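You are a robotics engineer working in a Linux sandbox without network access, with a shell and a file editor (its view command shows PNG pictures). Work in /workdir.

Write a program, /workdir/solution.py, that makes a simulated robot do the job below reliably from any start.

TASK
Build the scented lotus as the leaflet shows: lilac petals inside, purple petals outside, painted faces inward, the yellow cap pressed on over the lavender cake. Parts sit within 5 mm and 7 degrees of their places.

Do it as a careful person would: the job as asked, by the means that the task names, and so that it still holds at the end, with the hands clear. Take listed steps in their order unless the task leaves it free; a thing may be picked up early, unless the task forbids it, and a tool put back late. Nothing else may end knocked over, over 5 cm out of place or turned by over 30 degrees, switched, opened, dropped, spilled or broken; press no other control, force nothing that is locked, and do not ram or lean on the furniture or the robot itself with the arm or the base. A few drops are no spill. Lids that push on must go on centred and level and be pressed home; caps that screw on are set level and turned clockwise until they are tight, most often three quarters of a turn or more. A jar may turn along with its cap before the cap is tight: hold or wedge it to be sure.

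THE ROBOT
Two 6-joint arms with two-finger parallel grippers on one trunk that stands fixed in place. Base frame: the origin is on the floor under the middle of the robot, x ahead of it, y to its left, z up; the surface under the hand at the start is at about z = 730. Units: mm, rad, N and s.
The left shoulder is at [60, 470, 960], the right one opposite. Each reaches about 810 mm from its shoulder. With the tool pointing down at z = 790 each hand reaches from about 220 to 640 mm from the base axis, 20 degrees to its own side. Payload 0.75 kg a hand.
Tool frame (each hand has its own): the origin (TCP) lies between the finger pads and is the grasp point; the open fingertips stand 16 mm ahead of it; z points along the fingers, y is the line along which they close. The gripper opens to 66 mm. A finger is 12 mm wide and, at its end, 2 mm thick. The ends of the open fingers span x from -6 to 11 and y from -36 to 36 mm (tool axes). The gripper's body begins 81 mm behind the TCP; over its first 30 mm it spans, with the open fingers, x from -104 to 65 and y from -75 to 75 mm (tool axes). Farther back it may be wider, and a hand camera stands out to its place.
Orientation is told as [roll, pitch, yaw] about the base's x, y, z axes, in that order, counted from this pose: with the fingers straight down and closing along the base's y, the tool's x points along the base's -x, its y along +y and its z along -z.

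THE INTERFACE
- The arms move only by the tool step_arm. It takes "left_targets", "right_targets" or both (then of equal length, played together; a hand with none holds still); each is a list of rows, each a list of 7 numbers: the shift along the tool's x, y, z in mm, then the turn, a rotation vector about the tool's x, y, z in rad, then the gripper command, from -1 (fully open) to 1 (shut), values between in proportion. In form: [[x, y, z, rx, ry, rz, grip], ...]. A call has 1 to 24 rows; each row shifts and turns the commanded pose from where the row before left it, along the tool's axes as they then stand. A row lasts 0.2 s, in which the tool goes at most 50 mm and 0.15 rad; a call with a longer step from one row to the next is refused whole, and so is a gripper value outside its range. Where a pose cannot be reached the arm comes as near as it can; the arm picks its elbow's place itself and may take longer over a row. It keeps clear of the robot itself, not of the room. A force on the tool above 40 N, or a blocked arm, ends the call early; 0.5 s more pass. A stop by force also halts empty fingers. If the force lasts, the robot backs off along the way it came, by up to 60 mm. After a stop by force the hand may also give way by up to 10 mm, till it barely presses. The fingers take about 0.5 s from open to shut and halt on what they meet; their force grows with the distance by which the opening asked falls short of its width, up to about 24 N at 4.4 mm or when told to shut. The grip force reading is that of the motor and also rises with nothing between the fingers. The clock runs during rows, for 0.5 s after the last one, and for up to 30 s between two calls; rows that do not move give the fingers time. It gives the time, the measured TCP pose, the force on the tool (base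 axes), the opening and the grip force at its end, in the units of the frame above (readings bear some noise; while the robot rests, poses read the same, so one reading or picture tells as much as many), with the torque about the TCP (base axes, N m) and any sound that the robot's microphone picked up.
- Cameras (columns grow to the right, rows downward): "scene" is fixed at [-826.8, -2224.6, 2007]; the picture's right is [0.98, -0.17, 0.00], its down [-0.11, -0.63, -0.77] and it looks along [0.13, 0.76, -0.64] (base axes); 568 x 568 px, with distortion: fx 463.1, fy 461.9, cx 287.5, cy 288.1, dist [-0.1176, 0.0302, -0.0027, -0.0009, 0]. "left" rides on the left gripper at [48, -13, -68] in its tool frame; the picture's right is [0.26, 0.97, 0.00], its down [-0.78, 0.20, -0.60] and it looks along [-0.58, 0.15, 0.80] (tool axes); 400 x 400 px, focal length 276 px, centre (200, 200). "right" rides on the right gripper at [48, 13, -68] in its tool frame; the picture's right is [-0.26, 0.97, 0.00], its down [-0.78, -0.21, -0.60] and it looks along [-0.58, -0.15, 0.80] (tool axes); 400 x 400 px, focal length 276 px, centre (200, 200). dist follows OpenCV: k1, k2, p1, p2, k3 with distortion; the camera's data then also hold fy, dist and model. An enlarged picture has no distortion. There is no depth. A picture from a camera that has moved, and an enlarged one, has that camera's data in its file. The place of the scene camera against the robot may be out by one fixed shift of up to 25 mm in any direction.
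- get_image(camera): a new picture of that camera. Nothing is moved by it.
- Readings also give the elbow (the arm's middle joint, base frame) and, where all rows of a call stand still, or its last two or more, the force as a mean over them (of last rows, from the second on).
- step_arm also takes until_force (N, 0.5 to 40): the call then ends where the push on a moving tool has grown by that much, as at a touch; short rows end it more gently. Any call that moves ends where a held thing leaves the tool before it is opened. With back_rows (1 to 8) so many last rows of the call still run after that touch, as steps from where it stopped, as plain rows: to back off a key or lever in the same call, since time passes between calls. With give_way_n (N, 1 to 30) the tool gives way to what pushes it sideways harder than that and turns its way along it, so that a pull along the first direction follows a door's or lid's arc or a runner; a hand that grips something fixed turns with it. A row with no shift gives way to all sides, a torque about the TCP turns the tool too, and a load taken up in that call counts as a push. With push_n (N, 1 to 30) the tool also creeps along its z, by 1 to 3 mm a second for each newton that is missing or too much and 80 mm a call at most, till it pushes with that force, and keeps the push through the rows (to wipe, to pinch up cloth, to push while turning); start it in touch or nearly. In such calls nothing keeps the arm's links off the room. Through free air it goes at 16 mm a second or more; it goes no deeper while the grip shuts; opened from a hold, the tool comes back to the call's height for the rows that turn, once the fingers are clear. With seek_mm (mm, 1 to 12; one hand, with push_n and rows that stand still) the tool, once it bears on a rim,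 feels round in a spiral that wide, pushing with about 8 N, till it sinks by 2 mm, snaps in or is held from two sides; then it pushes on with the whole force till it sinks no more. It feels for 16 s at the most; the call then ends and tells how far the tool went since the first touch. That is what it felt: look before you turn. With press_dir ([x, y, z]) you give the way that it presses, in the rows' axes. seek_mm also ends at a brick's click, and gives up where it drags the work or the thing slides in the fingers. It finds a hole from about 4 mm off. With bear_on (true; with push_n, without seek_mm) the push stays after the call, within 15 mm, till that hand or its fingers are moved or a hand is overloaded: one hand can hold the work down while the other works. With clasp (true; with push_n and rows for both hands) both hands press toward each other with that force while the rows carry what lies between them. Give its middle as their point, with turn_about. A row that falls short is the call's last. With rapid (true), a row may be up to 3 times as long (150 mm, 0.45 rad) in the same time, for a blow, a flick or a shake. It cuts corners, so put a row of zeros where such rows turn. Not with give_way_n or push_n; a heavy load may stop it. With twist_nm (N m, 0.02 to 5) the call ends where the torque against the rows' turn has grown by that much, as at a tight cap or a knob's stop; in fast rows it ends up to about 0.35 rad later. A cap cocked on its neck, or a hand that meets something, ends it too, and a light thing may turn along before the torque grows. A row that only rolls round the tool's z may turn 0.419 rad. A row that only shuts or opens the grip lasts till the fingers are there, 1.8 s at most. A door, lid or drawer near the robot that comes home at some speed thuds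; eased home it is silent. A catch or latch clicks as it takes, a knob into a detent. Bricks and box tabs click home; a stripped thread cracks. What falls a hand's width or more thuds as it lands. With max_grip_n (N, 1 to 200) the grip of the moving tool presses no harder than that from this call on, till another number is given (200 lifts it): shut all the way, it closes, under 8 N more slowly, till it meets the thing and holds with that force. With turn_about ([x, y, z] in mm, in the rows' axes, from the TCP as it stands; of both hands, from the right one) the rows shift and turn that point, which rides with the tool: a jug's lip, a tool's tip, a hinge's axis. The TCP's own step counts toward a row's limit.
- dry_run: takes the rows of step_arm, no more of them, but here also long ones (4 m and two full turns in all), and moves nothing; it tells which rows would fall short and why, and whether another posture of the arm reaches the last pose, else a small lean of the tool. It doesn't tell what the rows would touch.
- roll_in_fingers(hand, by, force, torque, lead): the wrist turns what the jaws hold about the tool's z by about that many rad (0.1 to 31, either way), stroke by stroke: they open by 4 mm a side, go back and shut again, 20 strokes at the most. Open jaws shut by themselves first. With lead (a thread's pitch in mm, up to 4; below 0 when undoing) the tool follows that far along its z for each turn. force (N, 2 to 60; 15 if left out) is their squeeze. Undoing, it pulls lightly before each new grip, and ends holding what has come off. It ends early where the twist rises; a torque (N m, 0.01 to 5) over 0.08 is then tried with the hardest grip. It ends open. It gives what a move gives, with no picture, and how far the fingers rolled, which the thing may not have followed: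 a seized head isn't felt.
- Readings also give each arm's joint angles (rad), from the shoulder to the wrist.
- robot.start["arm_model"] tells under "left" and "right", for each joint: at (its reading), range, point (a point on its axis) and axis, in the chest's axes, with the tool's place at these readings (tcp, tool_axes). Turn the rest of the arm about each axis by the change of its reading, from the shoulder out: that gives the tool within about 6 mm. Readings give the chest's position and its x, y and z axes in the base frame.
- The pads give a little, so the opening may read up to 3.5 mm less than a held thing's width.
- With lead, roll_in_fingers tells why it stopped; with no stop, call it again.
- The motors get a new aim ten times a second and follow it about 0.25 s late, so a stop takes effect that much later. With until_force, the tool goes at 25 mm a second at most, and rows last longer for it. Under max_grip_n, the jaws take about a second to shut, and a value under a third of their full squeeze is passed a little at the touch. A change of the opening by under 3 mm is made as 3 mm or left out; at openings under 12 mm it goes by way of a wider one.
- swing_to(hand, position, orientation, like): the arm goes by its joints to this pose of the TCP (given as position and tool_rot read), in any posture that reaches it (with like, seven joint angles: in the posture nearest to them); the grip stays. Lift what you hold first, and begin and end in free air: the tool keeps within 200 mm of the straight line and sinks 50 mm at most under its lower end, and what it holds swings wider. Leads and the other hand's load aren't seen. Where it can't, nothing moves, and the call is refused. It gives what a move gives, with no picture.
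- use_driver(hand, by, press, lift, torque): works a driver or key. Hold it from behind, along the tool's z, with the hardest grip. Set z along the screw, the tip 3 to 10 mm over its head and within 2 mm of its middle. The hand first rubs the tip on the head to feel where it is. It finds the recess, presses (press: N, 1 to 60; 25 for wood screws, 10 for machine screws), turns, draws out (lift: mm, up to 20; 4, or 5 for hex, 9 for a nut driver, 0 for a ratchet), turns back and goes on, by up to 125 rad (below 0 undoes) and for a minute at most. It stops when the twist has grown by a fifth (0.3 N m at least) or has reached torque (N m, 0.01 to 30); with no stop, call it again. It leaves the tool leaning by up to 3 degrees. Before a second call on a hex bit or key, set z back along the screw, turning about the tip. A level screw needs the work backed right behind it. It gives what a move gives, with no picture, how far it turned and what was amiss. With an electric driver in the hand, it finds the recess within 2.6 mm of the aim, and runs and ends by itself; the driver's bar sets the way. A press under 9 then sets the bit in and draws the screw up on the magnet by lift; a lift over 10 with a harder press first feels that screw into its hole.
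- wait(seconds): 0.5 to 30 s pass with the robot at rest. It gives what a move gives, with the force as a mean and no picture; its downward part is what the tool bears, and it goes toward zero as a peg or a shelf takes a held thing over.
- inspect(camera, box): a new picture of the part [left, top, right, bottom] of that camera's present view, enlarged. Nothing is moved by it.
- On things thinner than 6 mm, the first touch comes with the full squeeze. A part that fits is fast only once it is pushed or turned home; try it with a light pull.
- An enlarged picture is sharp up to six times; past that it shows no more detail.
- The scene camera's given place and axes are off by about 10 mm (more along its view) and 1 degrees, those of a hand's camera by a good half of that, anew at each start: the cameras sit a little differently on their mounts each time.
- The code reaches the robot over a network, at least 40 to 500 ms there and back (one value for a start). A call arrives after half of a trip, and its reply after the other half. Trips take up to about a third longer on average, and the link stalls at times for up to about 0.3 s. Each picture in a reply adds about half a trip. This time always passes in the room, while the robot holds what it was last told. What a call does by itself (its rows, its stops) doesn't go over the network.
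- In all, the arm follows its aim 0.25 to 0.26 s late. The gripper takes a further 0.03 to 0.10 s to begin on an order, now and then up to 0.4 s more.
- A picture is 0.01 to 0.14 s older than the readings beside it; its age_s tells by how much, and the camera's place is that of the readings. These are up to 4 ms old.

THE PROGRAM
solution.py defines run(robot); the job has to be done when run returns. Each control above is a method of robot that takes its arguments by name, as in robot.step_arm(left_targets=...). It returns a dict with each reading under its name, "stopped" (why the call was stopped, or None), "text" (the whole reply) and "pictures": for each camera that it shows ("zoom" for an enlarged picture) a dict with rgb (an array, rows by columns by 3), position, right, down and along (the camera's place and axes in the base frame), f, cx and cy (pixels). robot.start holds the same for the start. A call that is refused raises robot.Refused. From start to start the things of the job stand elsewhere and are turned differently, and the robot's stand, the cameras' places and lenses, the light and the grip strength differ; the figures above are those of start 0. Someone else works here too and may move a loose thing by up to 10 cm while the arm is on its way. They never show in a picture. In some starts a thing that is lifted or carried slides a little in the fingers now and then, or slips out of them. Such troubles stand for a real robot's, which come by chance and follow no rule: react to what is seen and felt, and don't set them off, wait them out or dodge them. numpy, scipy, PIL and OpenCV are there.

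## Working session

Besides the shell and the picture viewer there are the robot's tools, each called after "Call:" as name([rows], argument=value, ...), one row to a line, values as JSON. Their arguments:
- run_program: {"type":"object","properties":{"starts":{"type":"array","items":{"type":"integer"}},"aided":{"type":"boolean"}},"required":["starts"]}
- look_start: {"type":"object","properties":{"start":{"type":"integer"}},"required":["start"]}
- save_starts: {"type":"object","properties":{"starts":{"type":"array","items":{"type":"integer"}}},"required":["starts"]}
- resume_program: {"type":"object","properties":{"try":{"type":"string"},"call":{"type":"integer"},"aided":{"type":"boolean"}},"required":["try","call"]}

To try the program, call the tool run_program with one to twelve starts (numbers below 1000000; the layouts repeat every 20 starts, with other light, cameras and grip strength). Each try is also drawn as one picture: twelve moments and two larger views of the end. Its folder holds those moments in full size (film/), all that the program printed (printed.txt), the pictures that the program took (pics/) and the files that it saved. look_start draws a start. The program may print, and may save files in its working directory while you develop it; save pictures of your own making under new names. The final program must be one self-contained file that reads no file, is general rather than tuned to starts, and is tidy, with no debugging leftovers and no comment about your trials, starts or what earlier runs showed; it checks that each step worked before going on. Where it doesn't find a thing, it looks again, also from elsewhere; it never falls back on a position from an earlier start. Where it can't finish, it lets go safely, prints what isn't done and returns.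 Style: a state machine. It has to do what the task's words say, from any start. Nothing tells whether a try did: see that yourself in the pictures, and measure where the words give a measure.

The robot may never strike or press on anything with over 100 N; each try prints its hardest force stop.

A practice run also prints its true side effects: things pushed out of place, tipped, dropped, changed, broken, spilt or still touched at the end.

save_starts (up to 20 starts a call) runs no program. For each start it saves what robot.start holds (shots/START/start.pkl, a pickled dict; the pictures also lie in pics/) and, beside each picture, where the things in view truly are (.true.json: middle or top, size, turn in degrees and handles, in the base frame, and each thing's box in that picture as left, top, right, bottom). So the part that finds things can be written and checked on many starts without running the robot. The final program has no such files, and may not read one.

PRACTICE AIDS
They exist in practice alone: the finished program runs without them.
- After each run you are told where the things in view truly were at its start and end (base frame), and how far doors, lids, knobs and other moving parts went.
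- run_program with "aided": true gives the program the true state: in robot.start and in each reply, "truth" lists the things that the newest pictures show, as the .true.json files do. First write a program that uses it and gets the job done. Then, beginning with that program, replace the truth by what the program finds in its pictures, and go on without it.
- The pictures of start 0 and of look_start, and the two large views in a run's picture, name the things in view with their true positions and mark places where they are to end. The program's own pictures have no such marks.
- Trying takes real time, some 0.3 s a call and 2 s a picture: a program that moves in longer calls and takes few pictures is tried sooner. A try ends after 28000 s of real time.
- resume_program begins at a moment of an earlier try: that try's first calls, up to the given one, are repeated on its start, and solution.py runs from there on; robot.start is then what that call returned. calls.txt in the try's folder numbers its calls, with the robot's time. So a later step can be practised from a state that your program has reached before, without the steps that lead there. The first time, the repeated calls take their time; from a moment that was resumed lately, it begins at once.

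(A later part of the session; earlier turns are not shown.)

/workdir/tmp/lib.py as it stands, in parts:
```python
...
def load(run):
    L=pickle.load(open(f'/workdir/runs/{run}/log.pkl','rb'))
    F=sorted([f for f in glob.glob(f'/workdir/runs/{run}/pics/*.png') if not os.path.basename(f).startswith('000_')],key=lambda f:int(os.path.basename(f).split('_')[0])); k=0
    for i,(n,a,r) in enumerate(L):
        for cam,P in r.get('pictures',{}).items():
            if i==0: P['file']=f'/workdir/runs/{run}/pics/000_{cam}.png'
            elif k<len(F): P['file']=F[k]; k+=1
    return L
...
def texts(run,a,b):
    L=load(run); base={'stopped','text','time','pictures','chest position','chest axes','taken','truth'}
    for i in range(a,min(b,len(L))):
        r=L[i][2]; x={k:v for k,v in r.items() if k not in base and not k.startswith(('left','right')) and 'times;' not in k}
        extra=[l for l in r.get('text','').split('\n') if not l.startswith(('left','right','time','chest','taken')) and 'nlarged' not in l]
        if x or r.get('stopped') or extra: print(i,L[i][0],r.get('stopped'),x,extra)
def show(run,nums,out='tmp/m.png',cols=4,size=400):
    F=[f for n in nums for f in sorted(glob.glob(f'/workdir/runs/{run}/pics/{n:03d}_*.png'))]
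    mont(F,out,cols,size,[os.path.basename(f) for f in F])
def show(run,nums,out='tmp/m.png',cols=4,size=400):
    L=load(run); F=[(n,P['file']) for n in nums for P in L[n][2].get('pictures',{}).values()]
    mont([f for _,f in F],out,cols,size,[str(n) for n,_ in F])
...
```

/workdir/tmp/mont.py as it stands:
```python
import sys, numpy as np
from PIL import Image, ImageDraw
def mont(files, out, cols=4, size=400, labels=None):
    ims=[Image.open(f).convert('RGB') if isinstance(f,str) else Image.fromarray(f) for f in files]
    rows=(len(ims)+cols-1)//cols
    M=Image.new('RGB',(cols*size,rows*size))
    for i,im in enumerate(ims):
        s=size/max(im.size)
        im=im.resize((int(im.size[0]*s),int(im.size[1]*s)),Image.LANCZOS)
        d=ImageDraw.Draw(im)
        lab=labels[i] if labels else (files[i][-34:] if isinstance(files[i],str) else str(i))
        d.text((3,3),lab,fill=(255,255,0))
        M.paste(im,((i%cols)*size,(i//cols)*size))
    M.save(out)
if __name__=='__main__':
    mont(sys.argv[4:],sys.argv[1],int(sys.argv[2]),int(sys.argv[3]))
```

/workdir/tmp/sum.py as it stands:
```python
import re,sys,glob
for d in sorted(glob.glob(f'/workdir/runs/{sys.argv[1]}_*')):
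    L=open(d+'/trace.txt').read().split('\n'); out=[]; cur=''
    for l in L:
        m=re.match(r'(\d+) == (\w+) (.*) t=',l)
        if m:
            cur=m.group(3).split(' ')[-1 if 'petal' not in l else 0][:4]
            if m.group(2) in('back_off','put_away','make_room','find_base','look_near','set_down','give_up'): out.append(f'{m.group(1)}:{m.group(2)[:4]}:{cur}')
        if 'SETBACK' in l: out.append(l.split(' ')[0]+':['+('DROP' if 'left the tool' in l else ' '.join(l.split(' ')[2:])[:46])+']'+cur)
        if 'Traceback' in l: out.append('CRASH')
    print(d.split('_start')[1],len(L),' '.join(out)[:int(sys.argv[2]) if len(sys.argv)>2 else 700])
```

Call:
run_program(starts=[162,131,180,181,182,183,184,185,186,187,188,189])

```text
start 162: the program ran to its end; ended at 1943 s after 1013 calls; force stops 0; side effects: none; picture: runs/036_start162/film.png
truly, at the start (base frame, mm): lilac petal middle [358.0, 305.0, 810.0], turned -90.0 degrees; lilac petal middle [418.0, 342.0, 810.0], turned -90.0 degrees; lilac petal middle [478.0, 379.0, 810.0], turned -90.0 degrees; lilac petal middle [538.0, 416.0, 810.0], turned -90.0 degrees; lilac petal middle [598.0, 453.0, 810.0], turned -90.0 degrees; purple petal middle [351.0, -145.0, 825.0], turned -90.0 degrees; purple petal middle [411.0, -182.0, 825.0], turned -90.0 degrees; purple petal middle [471.0, -219.0, 825.0], turned -90.0 degrees; purple petal middle [531.0, -256.0, 825.0], turned -90.0 degrees; purple petal middle [591.0, -293.0, 825.0], turned -90.0 degrees; flower heart cap middle [472.0, -75.0, 754.0], turned 153.0 degrees; grey craft board middle [480.0, 80.0, 744.0], turned -90.0 degrees; lotus base middle [515.0, 80.0, 764.0], turned -90.0 degrees
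truly, at the end (base frame, mm): scent cup middle [516.0, 75.0, 776.0], turned -71.0 degrees; lilac petal middle [472.0, 107.0, 833.0], turned 54.0 degrees; lilac petal middle [472.0, 43.0, 833.0], turned 126.0 degrees; lilac petal middle [533.0, 23.0, 833.0], turned -162.0 degrees; lilac petal middle [571.0, 75.0, 833.0], turned -90.0 degrees; lilac petal middle [534.0, 127.0, 833.0], turned -18.0 degrees; purple petal middle [403.0, 75.0, 835.0], turned 90.0 degrees; purple petal middle [481.0, 183.0, 835.0], turned 18.0 degrees; purple petal middle [608.0, 142.0, 835.0], turned -54.0 degrees; purple petal middle [609.0, 9.0, 835.0], turned -126.0 degrees; purple petal middle [482.0, -33.0, 835.0], turned 162.0 degrees; flower heart cap middle [516.0, 75.0, 798.0], turned -175.0 degrees
Setback: the purple petal does not sit home None
Setback: the purple petal does not sit home None
Setback: the purple petal does not sit home None
Setback: the purple petal does not sit home None
Setback: the purple petal does not sit home None
Setback: the purple petal does not sit home None
The lotus is built.
last: 1012 == stop purple petal t=1936 built 13

start 131: the program ran to its end; ended at 1532 s after 749 calls; force stops 0; side effects: none; picture: runs/036_start131/film.png
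truly, at the start (base frame, mm): scent cup middle [347.0, 142.0, 752.0], turned -92.0 degrees; lavender cake middle [419.0, 289.0, 754.0], turned -6.0 degrees; lilac petal middle [358.0, 305.0, 810.0], turned -90.0 degrees; lilac petal middle [418.0, 342.0, 810.0], turned -90.0 degrees; lilac petal middle [478.0, 379.0, 810.0], turned -90.0 degrees; lilac petal middle [538.0, 416.0, 810.0], turned -90.0 degrees; lilac petal middle [598.0, 453.0, 810.0], turned -90.0 degrees; purple petal middle [351.0, -145.0, 825.0], turned -90.0 degrees; purple petal middle [411.0, -182.0, 825.0], turned -90.0 degrees; purple petal middle [471.0, -219.0, 825.0], turned -90.0 degrees; purple petal middle [531.0, -256.0, 825.0], turned -90.0 degrees; purple petal middle [591.0, -293.0, 825.0], turned -90.0 degrees; teal painting shirt middle [572.0, -679.0, 762.0], its own corners (two of the hem, then the upper outer ends) [[651.0, -675.0, 731.0], [579.0, -683.0, 731.0], [523.0, -581.0, 731.0], [627.0, -756.0, 731.0]], the middle of its top edge [488.0, -657.0, 735.0], 20% lying open; grey craft board middle [480.0, 80.0, 744.0], turned -90.0 degrees; lotus base middle [515.0, 80.0, 764.0], turned -90.0 degrees
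truly, at the end (base frame, mm): scent cup middle [516.0, 77.0, 776.0], turned 129.0 degrees; lilac petal middle [471.0, 108.0, 833.0], turned 55.0 degrees; lilac petal middle [472.0, 44.0, 833.0], turned 127.0 degrees; lilac petal middle [533.0, 25.0, 833.0], turned -161.0 degrees; lilac petal middle [571.0, 77.0, 833.0], turned -89.0 degrees; lilac petal middle [533.0, 129.0, 833.0], turned -17.0 degrees; purple petal middle [402.0, 75.0, 835.0], turned 91.0 degrees; purple petal middle [479.0, 184.0, 835.0], turned 19.0 degrees; purple petal middle [607.0, 145.0, 835.0], turned -53.0 degrees; purple petal middle [609.0, 11.0, 835.0], turned -125.0 degrees; purple petal middle [482.0, -32.0, 835.0], turned 163.0 degrees; flower heart cap middle [516.0, 77.0, 798.0], turned -65.0 degrees
Setback: the lilac petal does not sit home None
The lotus is built.
last: 747 == stop purple petal t=1521 built 13

start 180: the program ran to its end; ended at 1478 s after 653 calls; force stops 0; side effects: none; picture: runs/036_start180/film.png
truly, at the start (base frame, mm): scent cup middle [455.0, 189.0, 752.0], turned 164.0 degrees; lavender cake middle [514.0, 219.0, 754.0], turned 73.0 degrees; lilac petal middle [308.0, 255.0, 810.0], turned -90.0 degrees; lilac petal middle [368.0, 292.0, 810.0], turned -90.0 degrees; lilac petal middle [428.0, 329.0, 810.0], turned -90.0 degrees; lilac petal middle [488.0, 366.0, 810.0], turned -90.0 degrees; lilac petal middle [548.0, 403.0, 810.0], turned -90.0 degrees; purple petal middle [301.0, -195.0, 825.0], turned -90.0 degrees; purple petal middle [361.0, -232.0, 825.0], turned -90.0 degrees; purple petal middle [421.0, -269.0, 825.0], turned -90.0 degrees; purple petal middle [481.0, -306.0, 825.0], turned -90.0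 degrees; purple petal middle [541.0, -343.0, 825.0], turned -90.0 degrees; flower heart cap middle [329.0, -321.0, 754.0], turned -47.0 degrees; lotus base middle [465.0, 30.0, 764.0], turned -90.0 degrees; grey craft board middle [430.0, 30.0, 744.0], turned -90.0 degrees
truly, at the end (base frame, mm): scent cup middle [464.0, 24.0, 776.0], turned -12.0 degrees; lilac petal middle [419.0, 56.0, 833.0], turned 55.0 degrees; lilac petal middle [420.0, -8.0, 833.0], turned 127.0 degrees; lilac petal middle [481.0, -28.0, 833.0], turned -161.0 degrees; lilac petal middle [519.0, 25.0, 833.0], turned -89.0 degrees; lilac petal middle [481.0, 76.0, 833.0], turned -17.0 degrees; purple petal middle [350.0, 23.0, 835.0], turned 91.0 degrees; purple petal middle [427.0, 132.0, 835.0], turned 19.0 degrees; purple petal middle [555.0, 92.0, 835.0], turned -53.0 degrees; purple petal middle [557.0, -41.0, 835.0], turned -125.0 degrees; purple petal middle [430.0, -84.0, 835.0], turned 163.0 degrees; flower heart cap middle [464.0, 24.0, 798.0], turned -104.0 degrees
The lotus is built.
last: 652 == stop purple petal t=1471 built 13

start 181: the program ran to its end; ended at 1342 s after 664 calls; force stops 0; side effects: none; picture: runs/036_start181/film.png
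truly, at the start (base frame, mm): scent cup middle [314.0, 340.0, 752.0], turned -128.0 degrees; lavender cake middle [349.0, 220.0, 754.0], turned -21.0 degrees; lilac petal middle [308.0, 255.0, 810.0], turned -90.0 degrees; lilac petal middle [368.0, 292.0, 810.0], turned -90.0 degrees; lilac petal middle [428.0, 329.0, 810.0], turned -90.0 degrees; lilac petal middle [488.0, 366.0, 810.0], turned -90.0 degrees; lilac petal middle [548.0, 403.0, 810.0], turned -90.0 degrees; purple petal middle [301.0, -195.0, 825.0], turned -90.0 degrees; purple petal middle [361.0, -232.0, 825.0], turned -90.0 degrees; purple petal middle [421.0, -269.0, 825.0], turned -90.0 degrees; purple petal middle [481.0, -306.0, 825.0], turned -90.0 degrees; purple petal middle [541.0, -343.0, 825.0], turned -90.0 degrees; flower heart cap middle [465.0, -132.0, 754.0], turned -61.0 degrees; lotus base middle [465.0, 30.0, 764.0], turned -90.0 degrees; grey craft board middle [430.0, 30.0, 744.0], turned -90.0 degrees; scented lotus leaflet middle [742.0, 122.0, 863.0], turned -89.0 degrees
truly, at the end (base frame, mm): scent cup middle [461.0, 23.0, 776.0], turned -44.0 degrees; lilac petal middle [416.0, 55.0, 833.0], turned 55.0 degrees; lilac petal middle [417.0, -9.0, 833.0], turned 127.0 degrees; lilac petal middle [478.0, -28.0, 833.0], turned -161.0 degrees; lilac petal middle [515.0, 24.0, 833.0], turned -89.0 degrees; lilac petal middle [477.0, 76.0, 833.0], turned -17.0 degrees; purple petal middle [347.0, 22.0, 835.0], turned 91.0 degrees; purple petal middle [424.0, 131.0, 835.0], turned 19.0 degrees; purple petal middle [551.0, 92.0, 835.0], turned -53.0 degrees; purple petal middle [553.0, -42.0, 835.0], turned -125.0 degrees; purple petal middle [427.0, -85.0, 835.0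], turned 163.0 degrees; flower heart cap middle [461.0, 23.0, 798.0], turned -80.0 degrees
The lotus is built.
last: 662 == stop purple petal t=1333 built 13

start 182: the program ran to its end; ended at 1425 s after 691 calls; force stops 0; side effects: none; picture: runs/036_start182/film.png
truly, at the start (base frame, mm): scent cup middle [506.0, 282.0, 752.0], turned 91.0 degrees; lavender cake middle [584.0, 333.0, 754.0], turned -136.0 degrees; lilac petal middle [358.0, 305.0, 810.0], turned -90.0 degrees; lilac petal middle [418.0, 342.0, 810.0], turned -90.0 degrees; lilac petal middle [478.0, 379.0, 810.0], turned -90.0 degrees; lilac petal middle [538.0, 416.0, 810.0], turned -90.0 degrees; lilac petal middle [598.0, 453.0, 810.0], turned -90.0 degrees; purple petal middle [351.0, -145.0, 825.0], turned -90.0 degrees; purple petal middle [411.0, -182.0, 825.0], turned -90.0 degrees; purple petal middle [471.0, -219.0, 825.0], turned -90.0 degrees; purple petal middle [531.0, -256.0, 825.0], turned -90.0 degrees; purple petal middle [591.0, -293.0, 825.0], turned -90.0 degrees; flower heart cap middle [472.0, -75.0, 754.0], turned 153.0 degrees; grey craft board middle [480.0, 80.0, 744.0], turned -90.0 degrees; lotus base middle [515.0, 80.0, 764.0], turned -90.0 degrees
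truly, at the end (base frame, mm): scent cup middle [515.0, 77.0, 776.0], turned -61.0 degrees; lilac petal middle [470.0, 109.0, 833.0], turned 55.0 degrees; lilac petal middle [471.0, 44.0, 833.0], turned 127.0 degrees; lilac petal middle [532.0, 24.0, 833.0], turned -161.0 degrees; lilac petal middle [570.0, 77.0, 833.0], turned -89.0 degrees; lilac petal middle [531.0, 129.0, 833.0], turned -17.0 degrees; purple petal middle [401.0, 75.0, 835.0], turned 91.0 degrees; purple petal middle [478.0, 184.0, 835.0], turned 19.0 degrees; purple petal middle [606.0, 144.0, 835.0], turned -53.0 degrees; purple petal middle [608.0, 11.0, 835.0], turned -125.0 degrees; purple petal middle [481.0, -32.0, 835.0], turned 163.0 degrees; flower heart cap middle [515.0, 77.0, 798.0], turned -176.0 degrees
The lotus is built.
last: 690 == stop purple petal t=1418 built 13

start 183: the program ran to its end; ended at 1480 s after 675 calls; force stops 0; side effects: none; picture: runs/036_start183/film.png
truly, at the start (base frame, mm): scent cup middle [288.0, 85.0, 752.0], turned 139.0 degrees; lavender cake middle [363.0, 182.0, 754.0], turned 166.0 degrees; lilac petal middle [308.0, 255.0, 810.0], turned -90.0 degrees; lilac petal middle [368.0, 292.0, 810.0], turned -90.0 degrees; lilac petal middle [428.0, 329.0, 810.0], turned -90.0 degrees; lilac petal middle [488.0, 366.0, 810.0], turned -90.0 degrees; lilac petal middle [548.0, 403.0, 810.0], turned -90.0 degrees; purple petal middle [301.0, -195.0, 825.0], turned -90.0 degrees; purple petal middle [361.0, -232.0, 825.0], turned -90.0 degrees; purple petal middle [421.0, -269.0, 825.0], turned -90.0 degrees; purple petal middle [481.0, -306.0, 825.0], turned -90.0 degrees; purple petal middle [541.0, -343.0, 825.0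], turned -90.0 degrees; flower heart cap middle [575.0, -206.0, 754.0], turned -27.0 degrees; grey craft board middle [430.0, 30.0, 744.0], turned -90.0 degrees; lotus base middle [465.0, 30.0, 764.0], turned -90.0 degrees
truly, at the end (base frame, mm): scent cup middle [463.0, 25.0, 776.0], turned 157.0 degrees; lilac petal middle [418.0, 57.0, 833.0], turned 54.0 degrees; lilac petal middle [418.0, -7.0, 833.0], turned 126.0 degrees; lilac petal middle [480.0, -27.0, 833.0], turned -162.0 degrees; lilac petal middle [518.0, 26.0, 833.0], turned -90.0 degrees; lilac petal middle [480.0, 77.0, 833.0], turned -18.0 degrees; purple petal middle [349.0, 24.0, 835.0], turned 90.0 degrees; purple petal middle [427.0, 133.0, 835.0], turned 18.0 degrees; purple petal middle [554.0, 93.0, 835.0], turned -54.0 degrees; purple petal middle [555.0, -41.0, 835.0], turned -126.0 degrees; purple petal middle [429.0, -83.0, 835.0], turned 162.0 degrees; flower heart cap middle [463.0, 25.0, 798.0], turned 22.0 degrees
The lotus is built.
last: 673 == stop purple petal t=1470 built 13

start 184: the program ran to its end; ended at 489 s after 221 calls; force stops 0; side effects: none; picture: runs/036_start184/film.png
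truly, at the start (base frame, mm): scent cup middle [394.0, 392.0, 752.0], turned -175.0 degrees; lavender cake middle [509.0, 197.0, 754.0], turned 170.0 degrees; lilac petal middle [428.0, 329.0, 810.0], turned -90.0 degrees; lilac petal middle [488.0, 366.0, 810.0], turned -90.0 degrees; lilac petal middle [548.0, 403.0, 810.0], turned -90.0 degrees; purple petal middle [301.0, -195.0, 825.0], turned -90.0 degrees; purple petal middle [361.0, -232.0, 825.0], turned -90.0 degrees; purple petal middle [421.0, -269.0, 825.0], turned -90.0 degrees; purple petal middle [481.0, -306.0, 825.0], turned -90.0 degrees; purple petal middle [541.0, -343.0, 825.0], turned -90.0 degrees; flower heart cap middle [460.0, -181.0, 754.0], turned -175.0 degrees; lotus base middle [465.0, 30.0, 764.0], turned -90.0 degrees; grey craft board middle [430.0, 30.0, 744.0], turned -90.0 degrees
truly, at the end (base frame, mm): scent cup middle [466.0, 30.0, 780.0], turned -75.0 degrees; lavender cake middle [509.0, 197.0, 754.0], turned 170.0 degrees; lilac petal middle [308.0, 255.0, 810.0], turned -90.0 degrees; lilac petal middle [368.0, 292.0, 810.0], turned -90.0 degrees; lilac petal middle [428.0, 329.0, 810.0], turned -90.0 degrees; lilac petal middle [488.0, 366.0, 810.0], turned -90.0 degrees; lilac petal middle [548.0, 403.0, 810.0], turned -90.0 degrees; purple petal middle [301.0, -195.0, 825.0], turned -90.0 degrees; purple petal middle [361.0, -232.0, 825.0], turned -90.0 degrees; purple petal middle [421.0, -269.0, 825.0], turned -90.0 degrees; purple petal middle [481.0, -306.0, 825.0], turned -90.0 degrees; purple petal middle [541.0, -343.0, 825.0], turned -90.0 degrees; flower heart cap middle [460.0, -181.0, 754.0], turned -175.0 degrees
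Setback: the scent cup does not show in the hand None
Setback: no arm can get at the scent cup None
Setback: no arm can get at the scent cup None
Setback: no arm can get at the scent cup None
Setback: no arm can get at the scent cup None
Setback: no arm can get at the scent cup None
Setback: no arm can get at the scent cup None
Setback: no arm can get at the scent cup None
Setback: no arm can get at the scent cup None
Setback: no arm can get at the scent cup None
Setback: no arm can get at the scent cup None
Setback: no arm can get at the scent cup None
Setback: no arm can get at the scent cup None
Setback: no arm can get at the scent cup None
Setback: no arm can get at the scent cup None
Not done: a scent cup is not built in; a lavender cake is not built in; a yellow cap is not built in; a lilac petal is not built in; a lilac petal is not built in; a lilac petal is not built in; a lilac petal is not built in; a lilac petal is not built in; a purple petal is not built in; a purple petal is not built in; a purple petal is not built in; a purple petal is not built in; a purple petal is not built in
last: 220 == stop scent cup t=484 built 0

start 185: the program ran to its end; ended at 1378 s after 679 calls; force stops 0; side effects: none; picture: runs/036_start185/film.png
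truly, at the start (base frame, mm): scent cup middle [596.0, 365.0, 752.0], turned 36.0 degrees; lavender cake middle [446.0, 266.0, 754.0], turned 36.0 degrees; lilac petal middle [308.0, 305.0, 810.0], turned -90.0 degrees; lilac petal middle [368.0, 342.0, 810.0], turned -90.0 degrees; lilac petal middle [428.0, 379.0, 810.0], turned -90.0 degrees; lilac petal middle [487.0, 416.0, 810.0], turned -90.0 degrees; lilac petal middle [548.0, 453.0, 810.0], turned -90.0 degrees; purple petal middle [301.0, -145.0, 825.0], turned -90.0 degrees; purple petal middle [361.0, -182.0, 825.0], turned -90.0 degrees; purple petal middle [421.0, -219.0, 825.0], turned -90.0 degrees; purple petal middle [481.0, -256.0, 825.0], turned -90.0 degrees; purple petal middle [541.0, -293.0, 825.0], turned -90.0 degrees; flower heart cap middle [382.0, -109.0, 754.0], turned 110.0 degrees; lotus base middle [465.0, 80.0, 764.0], turned -90.0 degrees; grey craft board middle [430.0, 80.0, 744.0], turned -90.0 degrees; scented lotus leaflet middle [756.0, 15.0, 863.0], turned -88.0 degrees
truly, at the end (base frame, mm): scent cup middle [465.0, 77.0, 776.0], turned 16.0 degrees; lilac petal middle [420.0, 109.0, 833.0], turned 54.0 degrees; lilac petal middle [420.0, 45.0, 833.0], turned 126.0 degrees; lilac petal middle [481.0, 25.0, 833.0], turned -162.0 degrees; lilac petal middle [519.0, 77.0, 833.0], turned -90.0 degrees; lilac petal middle [481.0, 129.0, 833.0], turned -18.0 degrees; purple petal middle [351.0, 77.0, 835.0], turned 90.0 degrees; purple petal middle [429.0, 185.0, 835.0], turned 18.0 degrees; purple petal middle [556.0, 145.0, 835.0], turned -54.0 degrees; purple petal middle [557.0, 11.0, 835.0], turned -126.0 degrees; purple petal middle [430.0, -31.0, 835.0], turned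 162.0 degrees; flower heart cap middle [465.0, 77.0, 798.0], turned -99.0 degrees
The lotus is built.
last: 677 == stop purple petal t=1371 built 13

start 186: the program ran to its end; ended at 1384 s after 700 calls; force stops 0; side effects: none; picture: runs/036_start186/film.png
truly, at the start (base frame, mm): scent cup middle [518.0, 260.0, 752.0], turned -35.0 degrees; lavender cake middle [654.0, 215.0, 754.0], turned -48.0 degrees; lilac petal middle [408.0, 255.0, 810.0], turned -90.0 degrees; lilac petal middle [468.0, 292.0, 810.0], turned -90.0 degrees; lilac petal middle [528.0, 329.0, 810.0], turned -90.0 degrees; lilac petal middle [588.0, 366.0, 810.0], turned -90.0 degrees; lilac petal middle [648.0, 403.0, 810.0], turned -90.0 degrees; purple petal middle [401.0, -195.0, 825.0], turned -90.0 degrees; purple petal middle [461.0, -232.0, 825.0], turned -90.0 degrees; purple petal middle [521.0, -269.0, 825.0], turned -90.0 degrees; purple petal middle [581.0, -306.0, 825.0], turned -90.0 degrees; purple petal middle [641.0, -343.0, 825.0], turned -90.0 degrees; flower heart cap middle [562.0, 186.0, 754.0], turned -30.0 degrees; grey craft board middle [530.0, 30.0, 744.0], turned -90.0 degrees; lotus base middle [565.0, 30.0, 764.0], turned -90.0 degrees
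truly, at the end (base frame, mm): scent cup middle [565.0, 22.0, 776.0], turned 146.0 degrees; lilac petal middle [521.0, 55.0, 833.0], turned 54.0 degrees; lilac petal middle [520.0, -10.0, 833.0], turned 126.0 degrees; lilac petal middle [581.0, -30.0, 833.0], turned -162.0 degrees; lilac petal middle [620.0, 22.0, 833.0], turned -90.0 degrees; lilac petal middle [582.0, 74.0, 833.0], turned -18.0 degrees; purple petal middle [451.0, 22.0, 835.0], turned 90.0 degrees; purple petal middle [530.0, 130.0, 835.0], turned 18.0 degrees; purple petal middle [657.0, 89.0, 835.0], turned -54.0 degrees; purple petal middle [657.0, -45.0, 835.0], turned -126.0 degrees; purple petal middle [530.0, -86.0, 835.0], turned 162.0 degrees; flower heart cap middle [565.0, 22.0, 798.0], turned 11.0 degrees
The lotus is built.
last: 698 == stop purple petal t=1376 built 13

start 187: the program ran to its end; ended at 1543 s after 764 calls; force stops 0; side effects: none; picture: runs/036_start187/film.png
truly, at the start (base frame, mm): scent cup middle [329.0, 434.0, 752.0], turned 54.0 degrees; lavender cake middle [593.0, 223.0, 754.0], turned 37.0 degrees; lilac petal middle [308.0, 305.0, 810.0], turned -90.0 degrees; lilac petal middle [368.0, 342.0, 810.0], turned -90.0 degrees; lilac petal middle [428.0, 379.0, 810.0], turned -90.0 degrees; lilac petal middle [488.0, 416.0, 810.0], turned -90.0 degrees; lilac petal middle [548.0, 453.0, 810.0], turned -90.0 degrees; purple petal middle [301.0, -145.0, 825.0], turned -90.0 degrees; purple petal middle [361.0, -182.0, 825.0], turned -90.0 degrees; purple petal middle [421.0, -219.0, 825.0], turned -90.0 degrees; purple petal middle [481.0, -256.0, 825.0], turned -90.0 degrees; purple petal middle [541.0, -293.0, 825.0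], turned -90.0 degrees; flower heart cap middle [550.0, -208.0, 754.0], turned -3.0 degrees; lotus base middle [465.0, 80.0, 764.0], turned -90.0 degrees; grey craft board middle [430.0, 80.0, 744.0], turned -90.0 degrees; scented lotus leaflet middle [745.0, 56.0, 863.0], turned -89.0 degrees
truly, at the end (base frame, mm): scent cup middle [464.0, 77.0, 776.0], turned -177.0 degrees; lilac petal middle [420.0, 109.0, 833.0], turned 54.0 degrees; lilac petal middle [420.0, 45.0, 833.0], turned 126.0 degrees; lilac petal middle [481.0, 25.0, 833.0], turned -162.0 degrees; lilac petal middle [519.0, 77.0, 833.0], turned -90.0 degrees; lilac petal middle [481.0, 129.0, 833.0], turned -18.0 degrees; purple petal middle [351.0, 77.0, 835.0], turned 90.0 degrees; purple petal middle [429.0, 185.0, 835.0], turned 18.0 degrees; purple petal middle [556.0, 144.0, 835.0], turned -54.0 degrees; purple petal middle [556.0, 10.0, 835.0], turned -126.0 degrees; purple petal middle [429.0, -31.0, 835.0], turned 162.0 degrees; flower heart cap middle [464.0, 77.0, 798.0], turned 107.0 degrees
Setback: the scent cup is not where it was None
The lotus is built.
last: 762 == stop purple petal t=1536 built 13

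start 188: the program ran to its end; ended at 1382 s after 709 calls; force stops 0; side effects: none; picture: runs/036_start188/film.png
truly, at the start (base frame, mm): scent cup middle [361.0, 367.0, 752.0], turned -36.0 degrees; lavender cake middle [593.0, 341.0, 754.0], turned -20.0 degrees; lilac petal middle [308.0, 255.0, 810.0], turned -90.0 degrees; lilac petal middle [368.0, 292.0, 810.0], turned -90.0 degrees; lilac petal middle [428.0, 329.0, 810.0], turned -90.0 degrees; lilac petal middle [488.0, 366.0, 810.0], turned -90.0 degrees; lilac petal middle [548.0, 403.0, 810.0], turned -90.0 degrees; purple petal middle [301.0, -195.0, 825.0], turned -90.0 degrees; purple petal middle [361.0, -232.0, 825.0], turned -90.0 degrees; purple petal middle [421.0, -269.0, 825.0], turned -90.0 degrees; purple petal middle [481.0, -306.0, 825.0], turned -90.0 degrees; purple petal middle [541.0, -343.0, 825.0], turned -90.0 degrees; flower heart cap middle [295.0, 4.0, 754.0], turned -91.0 degrees; lotus base middle [465.0, 30.0, 764.0], turned -90.0 degrees; grey craft board middle [430.0, 30.0, 744.0], turned -90.0 degrees; scented lotus leaflet middle [758.0, 83.0, 863.0], turned -88.0 degrees
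truly, at the end (base frame, mm): scent cup middle [461.0, 22.0, 776.0], turned 23.0 degrees; lilac petal middle [416.0, 55.0, 833.0], turned 54.0 degrees; lilac petal middle [416.0, -10.0, 833.0], turned 126.0 degrees; lilac petal middle [478.0, -29.0, 833.0], turned -162.0 degrees; lilac petal middle [515.0, 23.0, 833.0], turned -90.0 degrees; lilac petal middle [477.0, 75.0, 833.0], turned -18.0 degrees; purple petal middle [347.0, 23.0, 835.0], turned 90.0 degrees; purple petal middle [425.0, 131.0, 835.0], turned 18.0 degrees; purple petal middle [553.0, 90.0, 835.0], turned -54.0 degrees; purple petal middle [553.0, -44.0, 835.0], turned -126.0 degrees; purple petal middle [426.0, -85.0, 835.0], turned 162.0 degrees; flower heart cap middle [461.0, 22.0, 798.0], turned -71.0 degrees
The lotus is built.
last: 708 == stop purple petal t=1375 built 13

start 189: the program ran to its end; ended at 1514 s after 690 calls; force stops 0; side effects: none; picture: runs/036_start189/film.png
truly, at the start (base frame, mm): scent cup middle [399.0, 386.0, 752.0], turned 84.0 degrees; lavender cake middle [495.0, 474.0, 745.0], turned -6.0 degrees; lilac petal middle [358.0, 255.0, 810.0], turned -90.0 degrees; lilac petal middle [418.0, 292.0, 810.0], turned -90.0 degrees; lilac petal middle [478.0, 329.0, 810.0], turned -90.0 degrees; lilac petal middle [538.0, 366.0, 810.0], turned -90.0 degrees; lilac petal middle [598.0, 403.0, 810.0], turned -90.0 degrees; purple petal middle [351.0, -195.0, 825.0], turned -90.0 degrees; purple petal middle [411.0, -232.0, 825.0], turned -90.0 degrees; purple petal middle [471.0, -269.0, 825.0], turned -90.0 degrees; purple petal middle [531.0, -306.0, 825.0], turned -90.0 degrees; purple petal middle [591.0, -343.0, 825.0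], turned -90.0 degrees; flower heart cap middle [450.0, -136.0, 754.0], turned 36.0 degrees; grey craft board middle [480.0, 30.0, 744.0], turned -90.0 degrees; lotus base middle [515.0, 30.0, 764.0], turned -90.0 degrees
truly, at the end (base frame, mm): scent cup middle [514.0, 23.0, 776.0], turned 116.0 degrees; lilac petal middle [470.0, 55.0, 833.0], turned 54.0 degrees; lilac petal middle [470.0, -10.0, 833.0], turned 126.0 degrees; lilac petal middle [531.0, -30.0, 833.0], turned -162.0 degrees; lilac petal middle [569.0, 23.0, 833.0], turned -90.0 degrees; lilac petal middle [531.0, 75.0, 833.0], turned -18.0 degrees; purple petal middle [400.0, 22.0, 835.0], turned 90.0 degrees; purple petal middle [478.0, 130.0, 835.0], turned 18.0 degrees; purple petal middle [605.0, 90.0, 835.0], turned -54.0 degrees; purple petal middle [606.0, -44.0, 835.0], turned -126.0 degrees; purple petal middle [480.0, -86.0, 835.0], turned 162.0 degrees; flower heart cap middle [514.0, 23.0, 798.0], turned 149.0 degrees
The lotus is built.
last: 688 == stop purple petal t=1506 built 13
```

```bash
cd /workdir; python3 tmp/sum.py 036 150; cut -c1-220 runs/036_start184/trace.txt | sed -n 10,75p
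```

```text
131 639 140:set_:cap 198:back:lila 276:[the lilac petal does not sit home]lila
162 901 180:back:lila 339:back:lila 437:back:purp 498:back:purp 528:[the purple petal does not sit home]purp 627:[the purple petal does not sit home]purp 669:
180 561 
181 587 169:back:lila 229:back:lila 286:back:lila
182 571 
183 582 582:back:purp
184 146 69:[the scent cup does not show in the hand]cup 72:look:cup 89:make:cup 89:[no arm can get at the scent cup]cup 99:make:cup 99:[no arm can get at the 
185 568 
186 605 215:back:lila 275:back:lila 284:back:lila 292:back:lila
187 611 62:[the scent cup is not where it was]cup 65:look:cup
188 648 79:back:cup 590:back:purp 608:back:purp 672:back:purp
189 574 103:set_:cake
46 found lavender cake (0.92 [508.4 192.5 756.3])
46 found yellow cap (0.92 [ 452.6 -181.2  756.3])
46 parts (sce [394. 393. 743.] 0) (lav [508. 193. 741.] 0) (yel [ 453. -181.  741.] 0) (lil [366. 290. 743.] 0) (lil [306. 254. 743.] 0) (lil [550. 400. 743.] 2) (lil [487. 363. 743.] 0) (lil [427. 326. 743.] 2) (pur [ 5
46 == choose  t=80
46 == examine scent cup t=80
54 posture (0.84 0.38 718 [-0.  0.  1.]) (0.84 0.38 720 [-0.  0.  1.]) (0.84 0.38 718 [-0.  0.  1.]) (0.84 0.38 717 [-0. -0.  1.]) (0.84 0.38 717 [-0. -0.  1.]) (0.83 0.38 718 [-0. -0.  1.])
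54 examined [394.7 388.6 751.2] [-0.  0.  1.] [388.9 384.2 774.3]
54 == plan scent cup t=94
54 grasp left [ 0.3  0.  -0.9] 1.91 60 [461.9  26.5 765.3]
54 == approach scent cup t=94
60 loose 0.83 722 [-0.5 -1.6  0.6 -0.  -0.1  0. ] [394.1 387.  751.8]
60 == take scent cup t=111
64 grip 40.00 15.60
65 == carry scent cup t=122
67 == align scent cup t=131
69 base 0.78 445 [ 0.2 -1.4 -1.1  0.   0.3 -0. ]
69 SETBACK the scent cup does not show in the hand
69 == recover scent cup t=131
72 == choose scent cup t=137
72 == look_near scent cup t=137
81 found scent cup (0.80 [465.2  23.3 783.3]) (0.46 [630.6 194.2 759.2]) (0.44 [644.5 136.  763.3]) (0.32 [641.1  72.1 780.6])
81 parts (sce [465.  23. 770.] 0) (lav [508. 193. 741.] 0) (yel [ 453. -181.  741.] 0) (lil [366. 290. 743.] 0) (lil [306. 254. 743.] 0) (lil [550. 400. 743.] 2) (lil [487. 363. 743.] 0) (lil [427. 326. 743.] 2) (pur [ 5
81 == choose scent cup t=154
81 == examine scent cup t=154
89 posture (0.86 0.24 722 [0.2 0.  1. ]) (0.86 0.24 718 [0.2 0.  1. ]) (0.86 0.24 719 [0.2 0.  1. ]) (0.86 0.24 720 [ 0.2 -0.   1. ]) (0.86 0.24 720 [ 0.2 -0.   1. ]) (0.85 0.24 718 [ 0.1 -0.   1. ])
89 examined [463.7  25.8 778.8] [0.2 0.  1. ] [461.5  26.3 794.3]
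89 == plan scent cup t=168
89 == make_room scent cup t=168
89 SETBACK no arm can get at the scent cup
89 == recover scent cup t=168
90 == choose scent cup t=175
90 == examine scent cup t=175
99 posture (0.86 0.22 721 [0.2 0.  1. ]) (0.86 0.22 719 [0.2 0.  1. ]) (0.86 0.22 721 [ 0.2 -0.   1. ]) (0.86 0.22 720 [0.2 0.  1. ]) (0.85 0.22 721 [ 0.1 -0.   1. ]) (0.85 0.22 721 [0.1 0.  1. ])
99 examined [463.   25.  779.9] [0.2 0.  1. ] [462.2  24.6 794.5]
99 == plan scent cup t=191
99 == make_room scent cup t=191
99 SETBACK no arm can get at the scent cup
99 == recover scent cup t=191
100 == choose scent cup t=199
100 == examine scent cup t=199
109 posture (0.86 0.23 720 [0.2 0.  1. ]) (0.86 0.23 720 [0.2 0.  1. ]) (0.86 0.23 720 [0.2 0.  1. ]) (0.86 0.23 722 [0.2 0.  1. ]) (0.86 0.23 721 [ 0.2 -0.   1. ]) (0.86 0.23 720 [0.2 0.  1. ])
109 examined [462.9  25.6 779.6] [0.2 0.  1. ] [462.1  25.  794.1]
109 == plan scent cup t=215
109 == make_room scent cup t=215
109 SETBACK no arm can get at the scent cup
109 == recover scent cup t=215
110 == choose scent cup t=223
110 == examine scent cup t=223
119 posture (0.86 0.23 720 [0.2 0.  1. ]) (0.86 0.23 718 [0.2 0.  1. ]) (0.86 0.23 722 [0.2 0.  1. ]) (0.86 0.23 722 [ 0.2 -0.   1. ]) (0.85 0.23 721 [ 0.1 -0.   1. ]) (0.84 0.23 720 [0.1 0.  1. ])
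119 examined [462.6  25.7 779.8] [0.2 0.  1. ] [457.6  25.4 798.3]
119 == plan scent cup t=240
119 == make_room scent cup t=240
119 SETBACK no arm can get at the scent cup
119 == recover scent cup t=240
120 == choose scent cup t=248
120 == examine scent cup t=248
129 posture (0.86 0.22 723 [0.2 0.  1. ]) (0.86 0.22 720 [ 0.2 -0.   1. ]) (0.86 0.22 719 [ 0.2 -0.   1. ]) (0.86 0.22 718 [0.2 0.  1. ]) (0.85 0.22 720 [0.2 0.  1. ]) (0.84 0.22 721 [0.1 0.  1. ])
129 examined [463.3  25.2 780.2] [0.2 0.  1. ] [461.1  24.9 796.8]
129 == plan scent cup t=264
129 == make_room scent cup t=264
129 SETBACK no arm can get at the scent cup
129 == recover scent cup t=264
130 == choose scent cup t=272
130 == examine scent cup t=272
139 posture (0.86 0.23 719 [0.2 0.  1. ]) (0.86 0.23 720 [0.2 0.  1. ]) (0.86 0.23 722 [0.2 0.  1. ]) (0.86 0.23 722 [0.2 0.  1. ]) (0.86 0.23 722 [ 0.2 -0.   1. ]) (0.85 0.23 721 [ 0.1 -0.   1. ])
139 examined [463.5  25.5 779.9] [0.2 0.  1. ] [462.8  25.6 794.8]
```

```bash
cd /workdir && cat tmp/lib.py tmp/replay.py | head -120
```

```text
import pickle,sys,glob,json,os
sys.path.insert(0,'/workdir/tmp')
from mont import mont
for n in sorted(glob.glob('/workdir/src/[a-w]_*.py')): exec(compile(open(n).read(),n,'exec'))
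np.set_printoptions(precision=2,suppress=True,linewidth=200)
def load(run):
    L=pickle.load(open(f'/workdir/runs/{run}/log.pkl','rb'))
    F=sorted([f for f in glob.glob(f'/workdir/runs/{run}/pics/*.png') if not os.path.basename(f).startswith('000_')],key=lambda f:int(os.path.basename(f).split('_')[0])); k=0
    for i,(n,a,r) in enumerate(L):
        for cam,P in r.get('pictures',{}).items():
            if i==0: P['file']=f'/workdir/runs/{run}/pics/000_{cam}.png'
            elif k<len(F): P['file']=F[k]; k+=1
    return L
def pic(run,L,i,cam=None):
    P=L[i][2]['pictures']; cam=cam or list(P)[0]; P=dict(P[cam])
    P['rgb']=cv2.imread(P['file'])[...,::-1].copy(); return P
def draw(view,items,z=2,gain=1.3):
    im=cv2.resize(np.clip(view.rgb*gain,0,255).astype(np.uint8),None,fx=z,fy=z,interpolation=cv2.INTER_CUBIC)
    for k,(model,pose) in enumerate(items):
        P=apply(pose,model if isinstance(model,np.ndarray) else model.edges(apply(inverse(pose),view.eye))[:,:3])
        for u in (view.project(P)+.5)*z-.5:
            if abs(u).max()<5000: cv2.circle(im,tuple((u*16).astype(int)),20,[(255,0,0),(0,255,255),(255,255,0)][k%3],-1,cv2.LINE_AA,4)
    return im
class FakeRobot:
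    class Refused(Exception): pass
    def __init__(s,start): s.start=start
def truths(s):
    out={}
    for f in glob.glob(f'/workdir/shots/{s}/pics/*.true.json'):
        d=json.load(open(f)); d=d if isinstance(d,list) else d.get('things',d)
        for x in d: out[(x['name'],tuple(x.get('centre',x.get('top',()))))]=x
    return list(out.values())
def reading_at(L,i):
    while 'left_position' not in L[i][2]: i-=1
    return L[i][2]
def cell_at(L,rig,i):
    c=Cell(FakeRobot(reading_at(L,i))); c.rig.__dict__.update(rig); return c
def idx(L,num):
    return [i for i,(n,a,r) in enumerate(L) if i and any(int(os.path.basename(P['file']).split('_')[0])==num for P in r.get('pictures',{}).values())][0]
def view_at(run,L,rig,i):
    c=cell_at(L,rig,i); a=c.arms[L[i][1]['camera']]; return a,a.view(pic(run,L,i))
def p6(T): return np.r_[T[:3,3],rotation_vector(T[:3,:3])*57.3]
def texts(run,a,b):
    L=load(run); base={'stopped','text','time','pictures','chest position','chest axes','taken','truth'}
    for i in range(a,min(b,len(L))):
        r=L[i][2]; x={k:v for k,v in r.items() if k not in base and not k.startswith(('left','right')) and 'times;' not in k}
        extra=[l for l in r.get('text','').split('\n') if not l.startswith(('left','right','time','chest','taken')) and 'nlarged' not in l]
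        if x or r.get('stopped') or extra: print(i,L[i][0],r.get('stopped'),x,extra)
def show(run,nums,out='tmp/m.png',cols=4,size=400):
    F=[f for n in nums for f in sorted(glob.glob(f'/workdir/runs/{run}/pics/{n:03d}_*.png'))]
    mont(F,out,cols,size,[os.path.basename(f) for f in F])
def show(run,nums,out='tmp/m.png',cols=4,size=400):
    L=load(run); F=[(n,P['file']) for n in nums for P in L[n][2].get('pictures',{}).values()]
    mont([f for _,f in F],out,cols,size,[str(n) for n,_ in F])
exec(open('/workdir/src/x_dbg.py').read().split('PULL=False')[0].replace('def log(','def _log(').replace('precision=1','precision=2'))
def log(*a):
    if VERB: print(*map(_f,a))
VERB=False
def job_at(run,i,L=None):
    S=pickle.load(open(f'/workdir/runs/{run}/snap.pkl','rb')); k=[k for k in S if k[0]<i][-1]
    j=object.__new__(Job); j.__dict__.update(_alive(pickle.loads(S[k]),{})); j.cell.reading=reading_at(L or load(run),i); return j
def job_view(run,L,j,i): return j.cell.arms[L[i][1]['camera']].view(pic(run,L,i))
def survey_views(run):
    L=load(run); S=pickle.load(open(f'/workdir/runs/{run}/snap.pkl','rb')); K=list(S); b=K[2][0] if len(K)>2 else len(L)-1
    j=job_at(run,K[1][0]+1,L); vs=[]
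    for i in range(1,b+1):
        if L[i][0]=='get_image': j.cell.reading=reading_at(L,i); vs.append(job_view(run,L,j,i))
    T={}
    for i in range(b+1):
        for t in L[i][2].get('truth',[]): T[t['name'],tuple(np.round(np.array(t['centre'])/8))]=t
    return j,vs,list(T.values())
exec(open('/workdir/tmp/lib.py').read())
class Replay:
    class Refused(Exception): pass
    def __init__(s,run,L,i): s.run,s.L,s.i=run,L,i
    def nxt(s,name):
        while s.L[s.i][0] not in('get_image','inspect'): s.i+=1
        assert s.L[s.i][0]==name,(s.i,name,s.L[s.i][0])
        k=list(s.L[s.i][2]['pictures'])[0]; P=pic(s.run,s.L,s.i); s.i+=1
        return {'pictures':{k:P}}
    def get_image(s,camera): return s.nxt('get_image')
    def inspect(s,camera,box): return s.nxt('inspect')
def measures(run,L):
    return [i for i in range(len(L)-2) if [L[i+k][0] for k in range(3)]==['get_image','inspect','inspect'] and L[i+2][1]['camera']!=L[i][1]['camera']]
def job_replay(run,L,i):
    j=job_at(run,i,L); j.cell.robot=Replay(run,L,i); return j
def state_at(run,i):
    S=pickle.load(open(f'/workdir/runs/{run}/snap.pkl','rb')); return [k for k in S if k[0]<i][-1][1]
```

```bash
cd /workdir && python3 -c "
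exec(open('tmp/lib.py').read())
show('036_start184',[68,69,84,85,88,89],cols=3,size=420)
texts('036_start184',60,73)
L=load('036_start184')
for i in range(62,70):
    r=L[i][2]
    if 'left_position' in r: print(i,L[i][0],r['left_position'],r['left_grip_width'],r['left_grasp_force'],len(L[i][1].get('left_targets',[])))
"
```

```text
60 inspect None {} ['2.56 times; it has an f, cx and cy of its own']
69 inspect None {} ['1.64 times; it has an f, cx and cy of its own']
62 step_arm [394.4, 392.6, 772.4] 60.0 0.1 4
63 step_arm [393.6, 390.2, 772.4] 60.0 0.0 4
64 step_arm [393.2, 389.9, 772.1] 40.0 15.6 9
65 step_arm [395.3, 389.9, 806.0] 40.0 15.4 9
66 step_arm [462.0, 156.8, 980.6] 36.4 15.8 24
67 step_arm [465.8, 34.8, 823.3] 36.4 16.0 14
```

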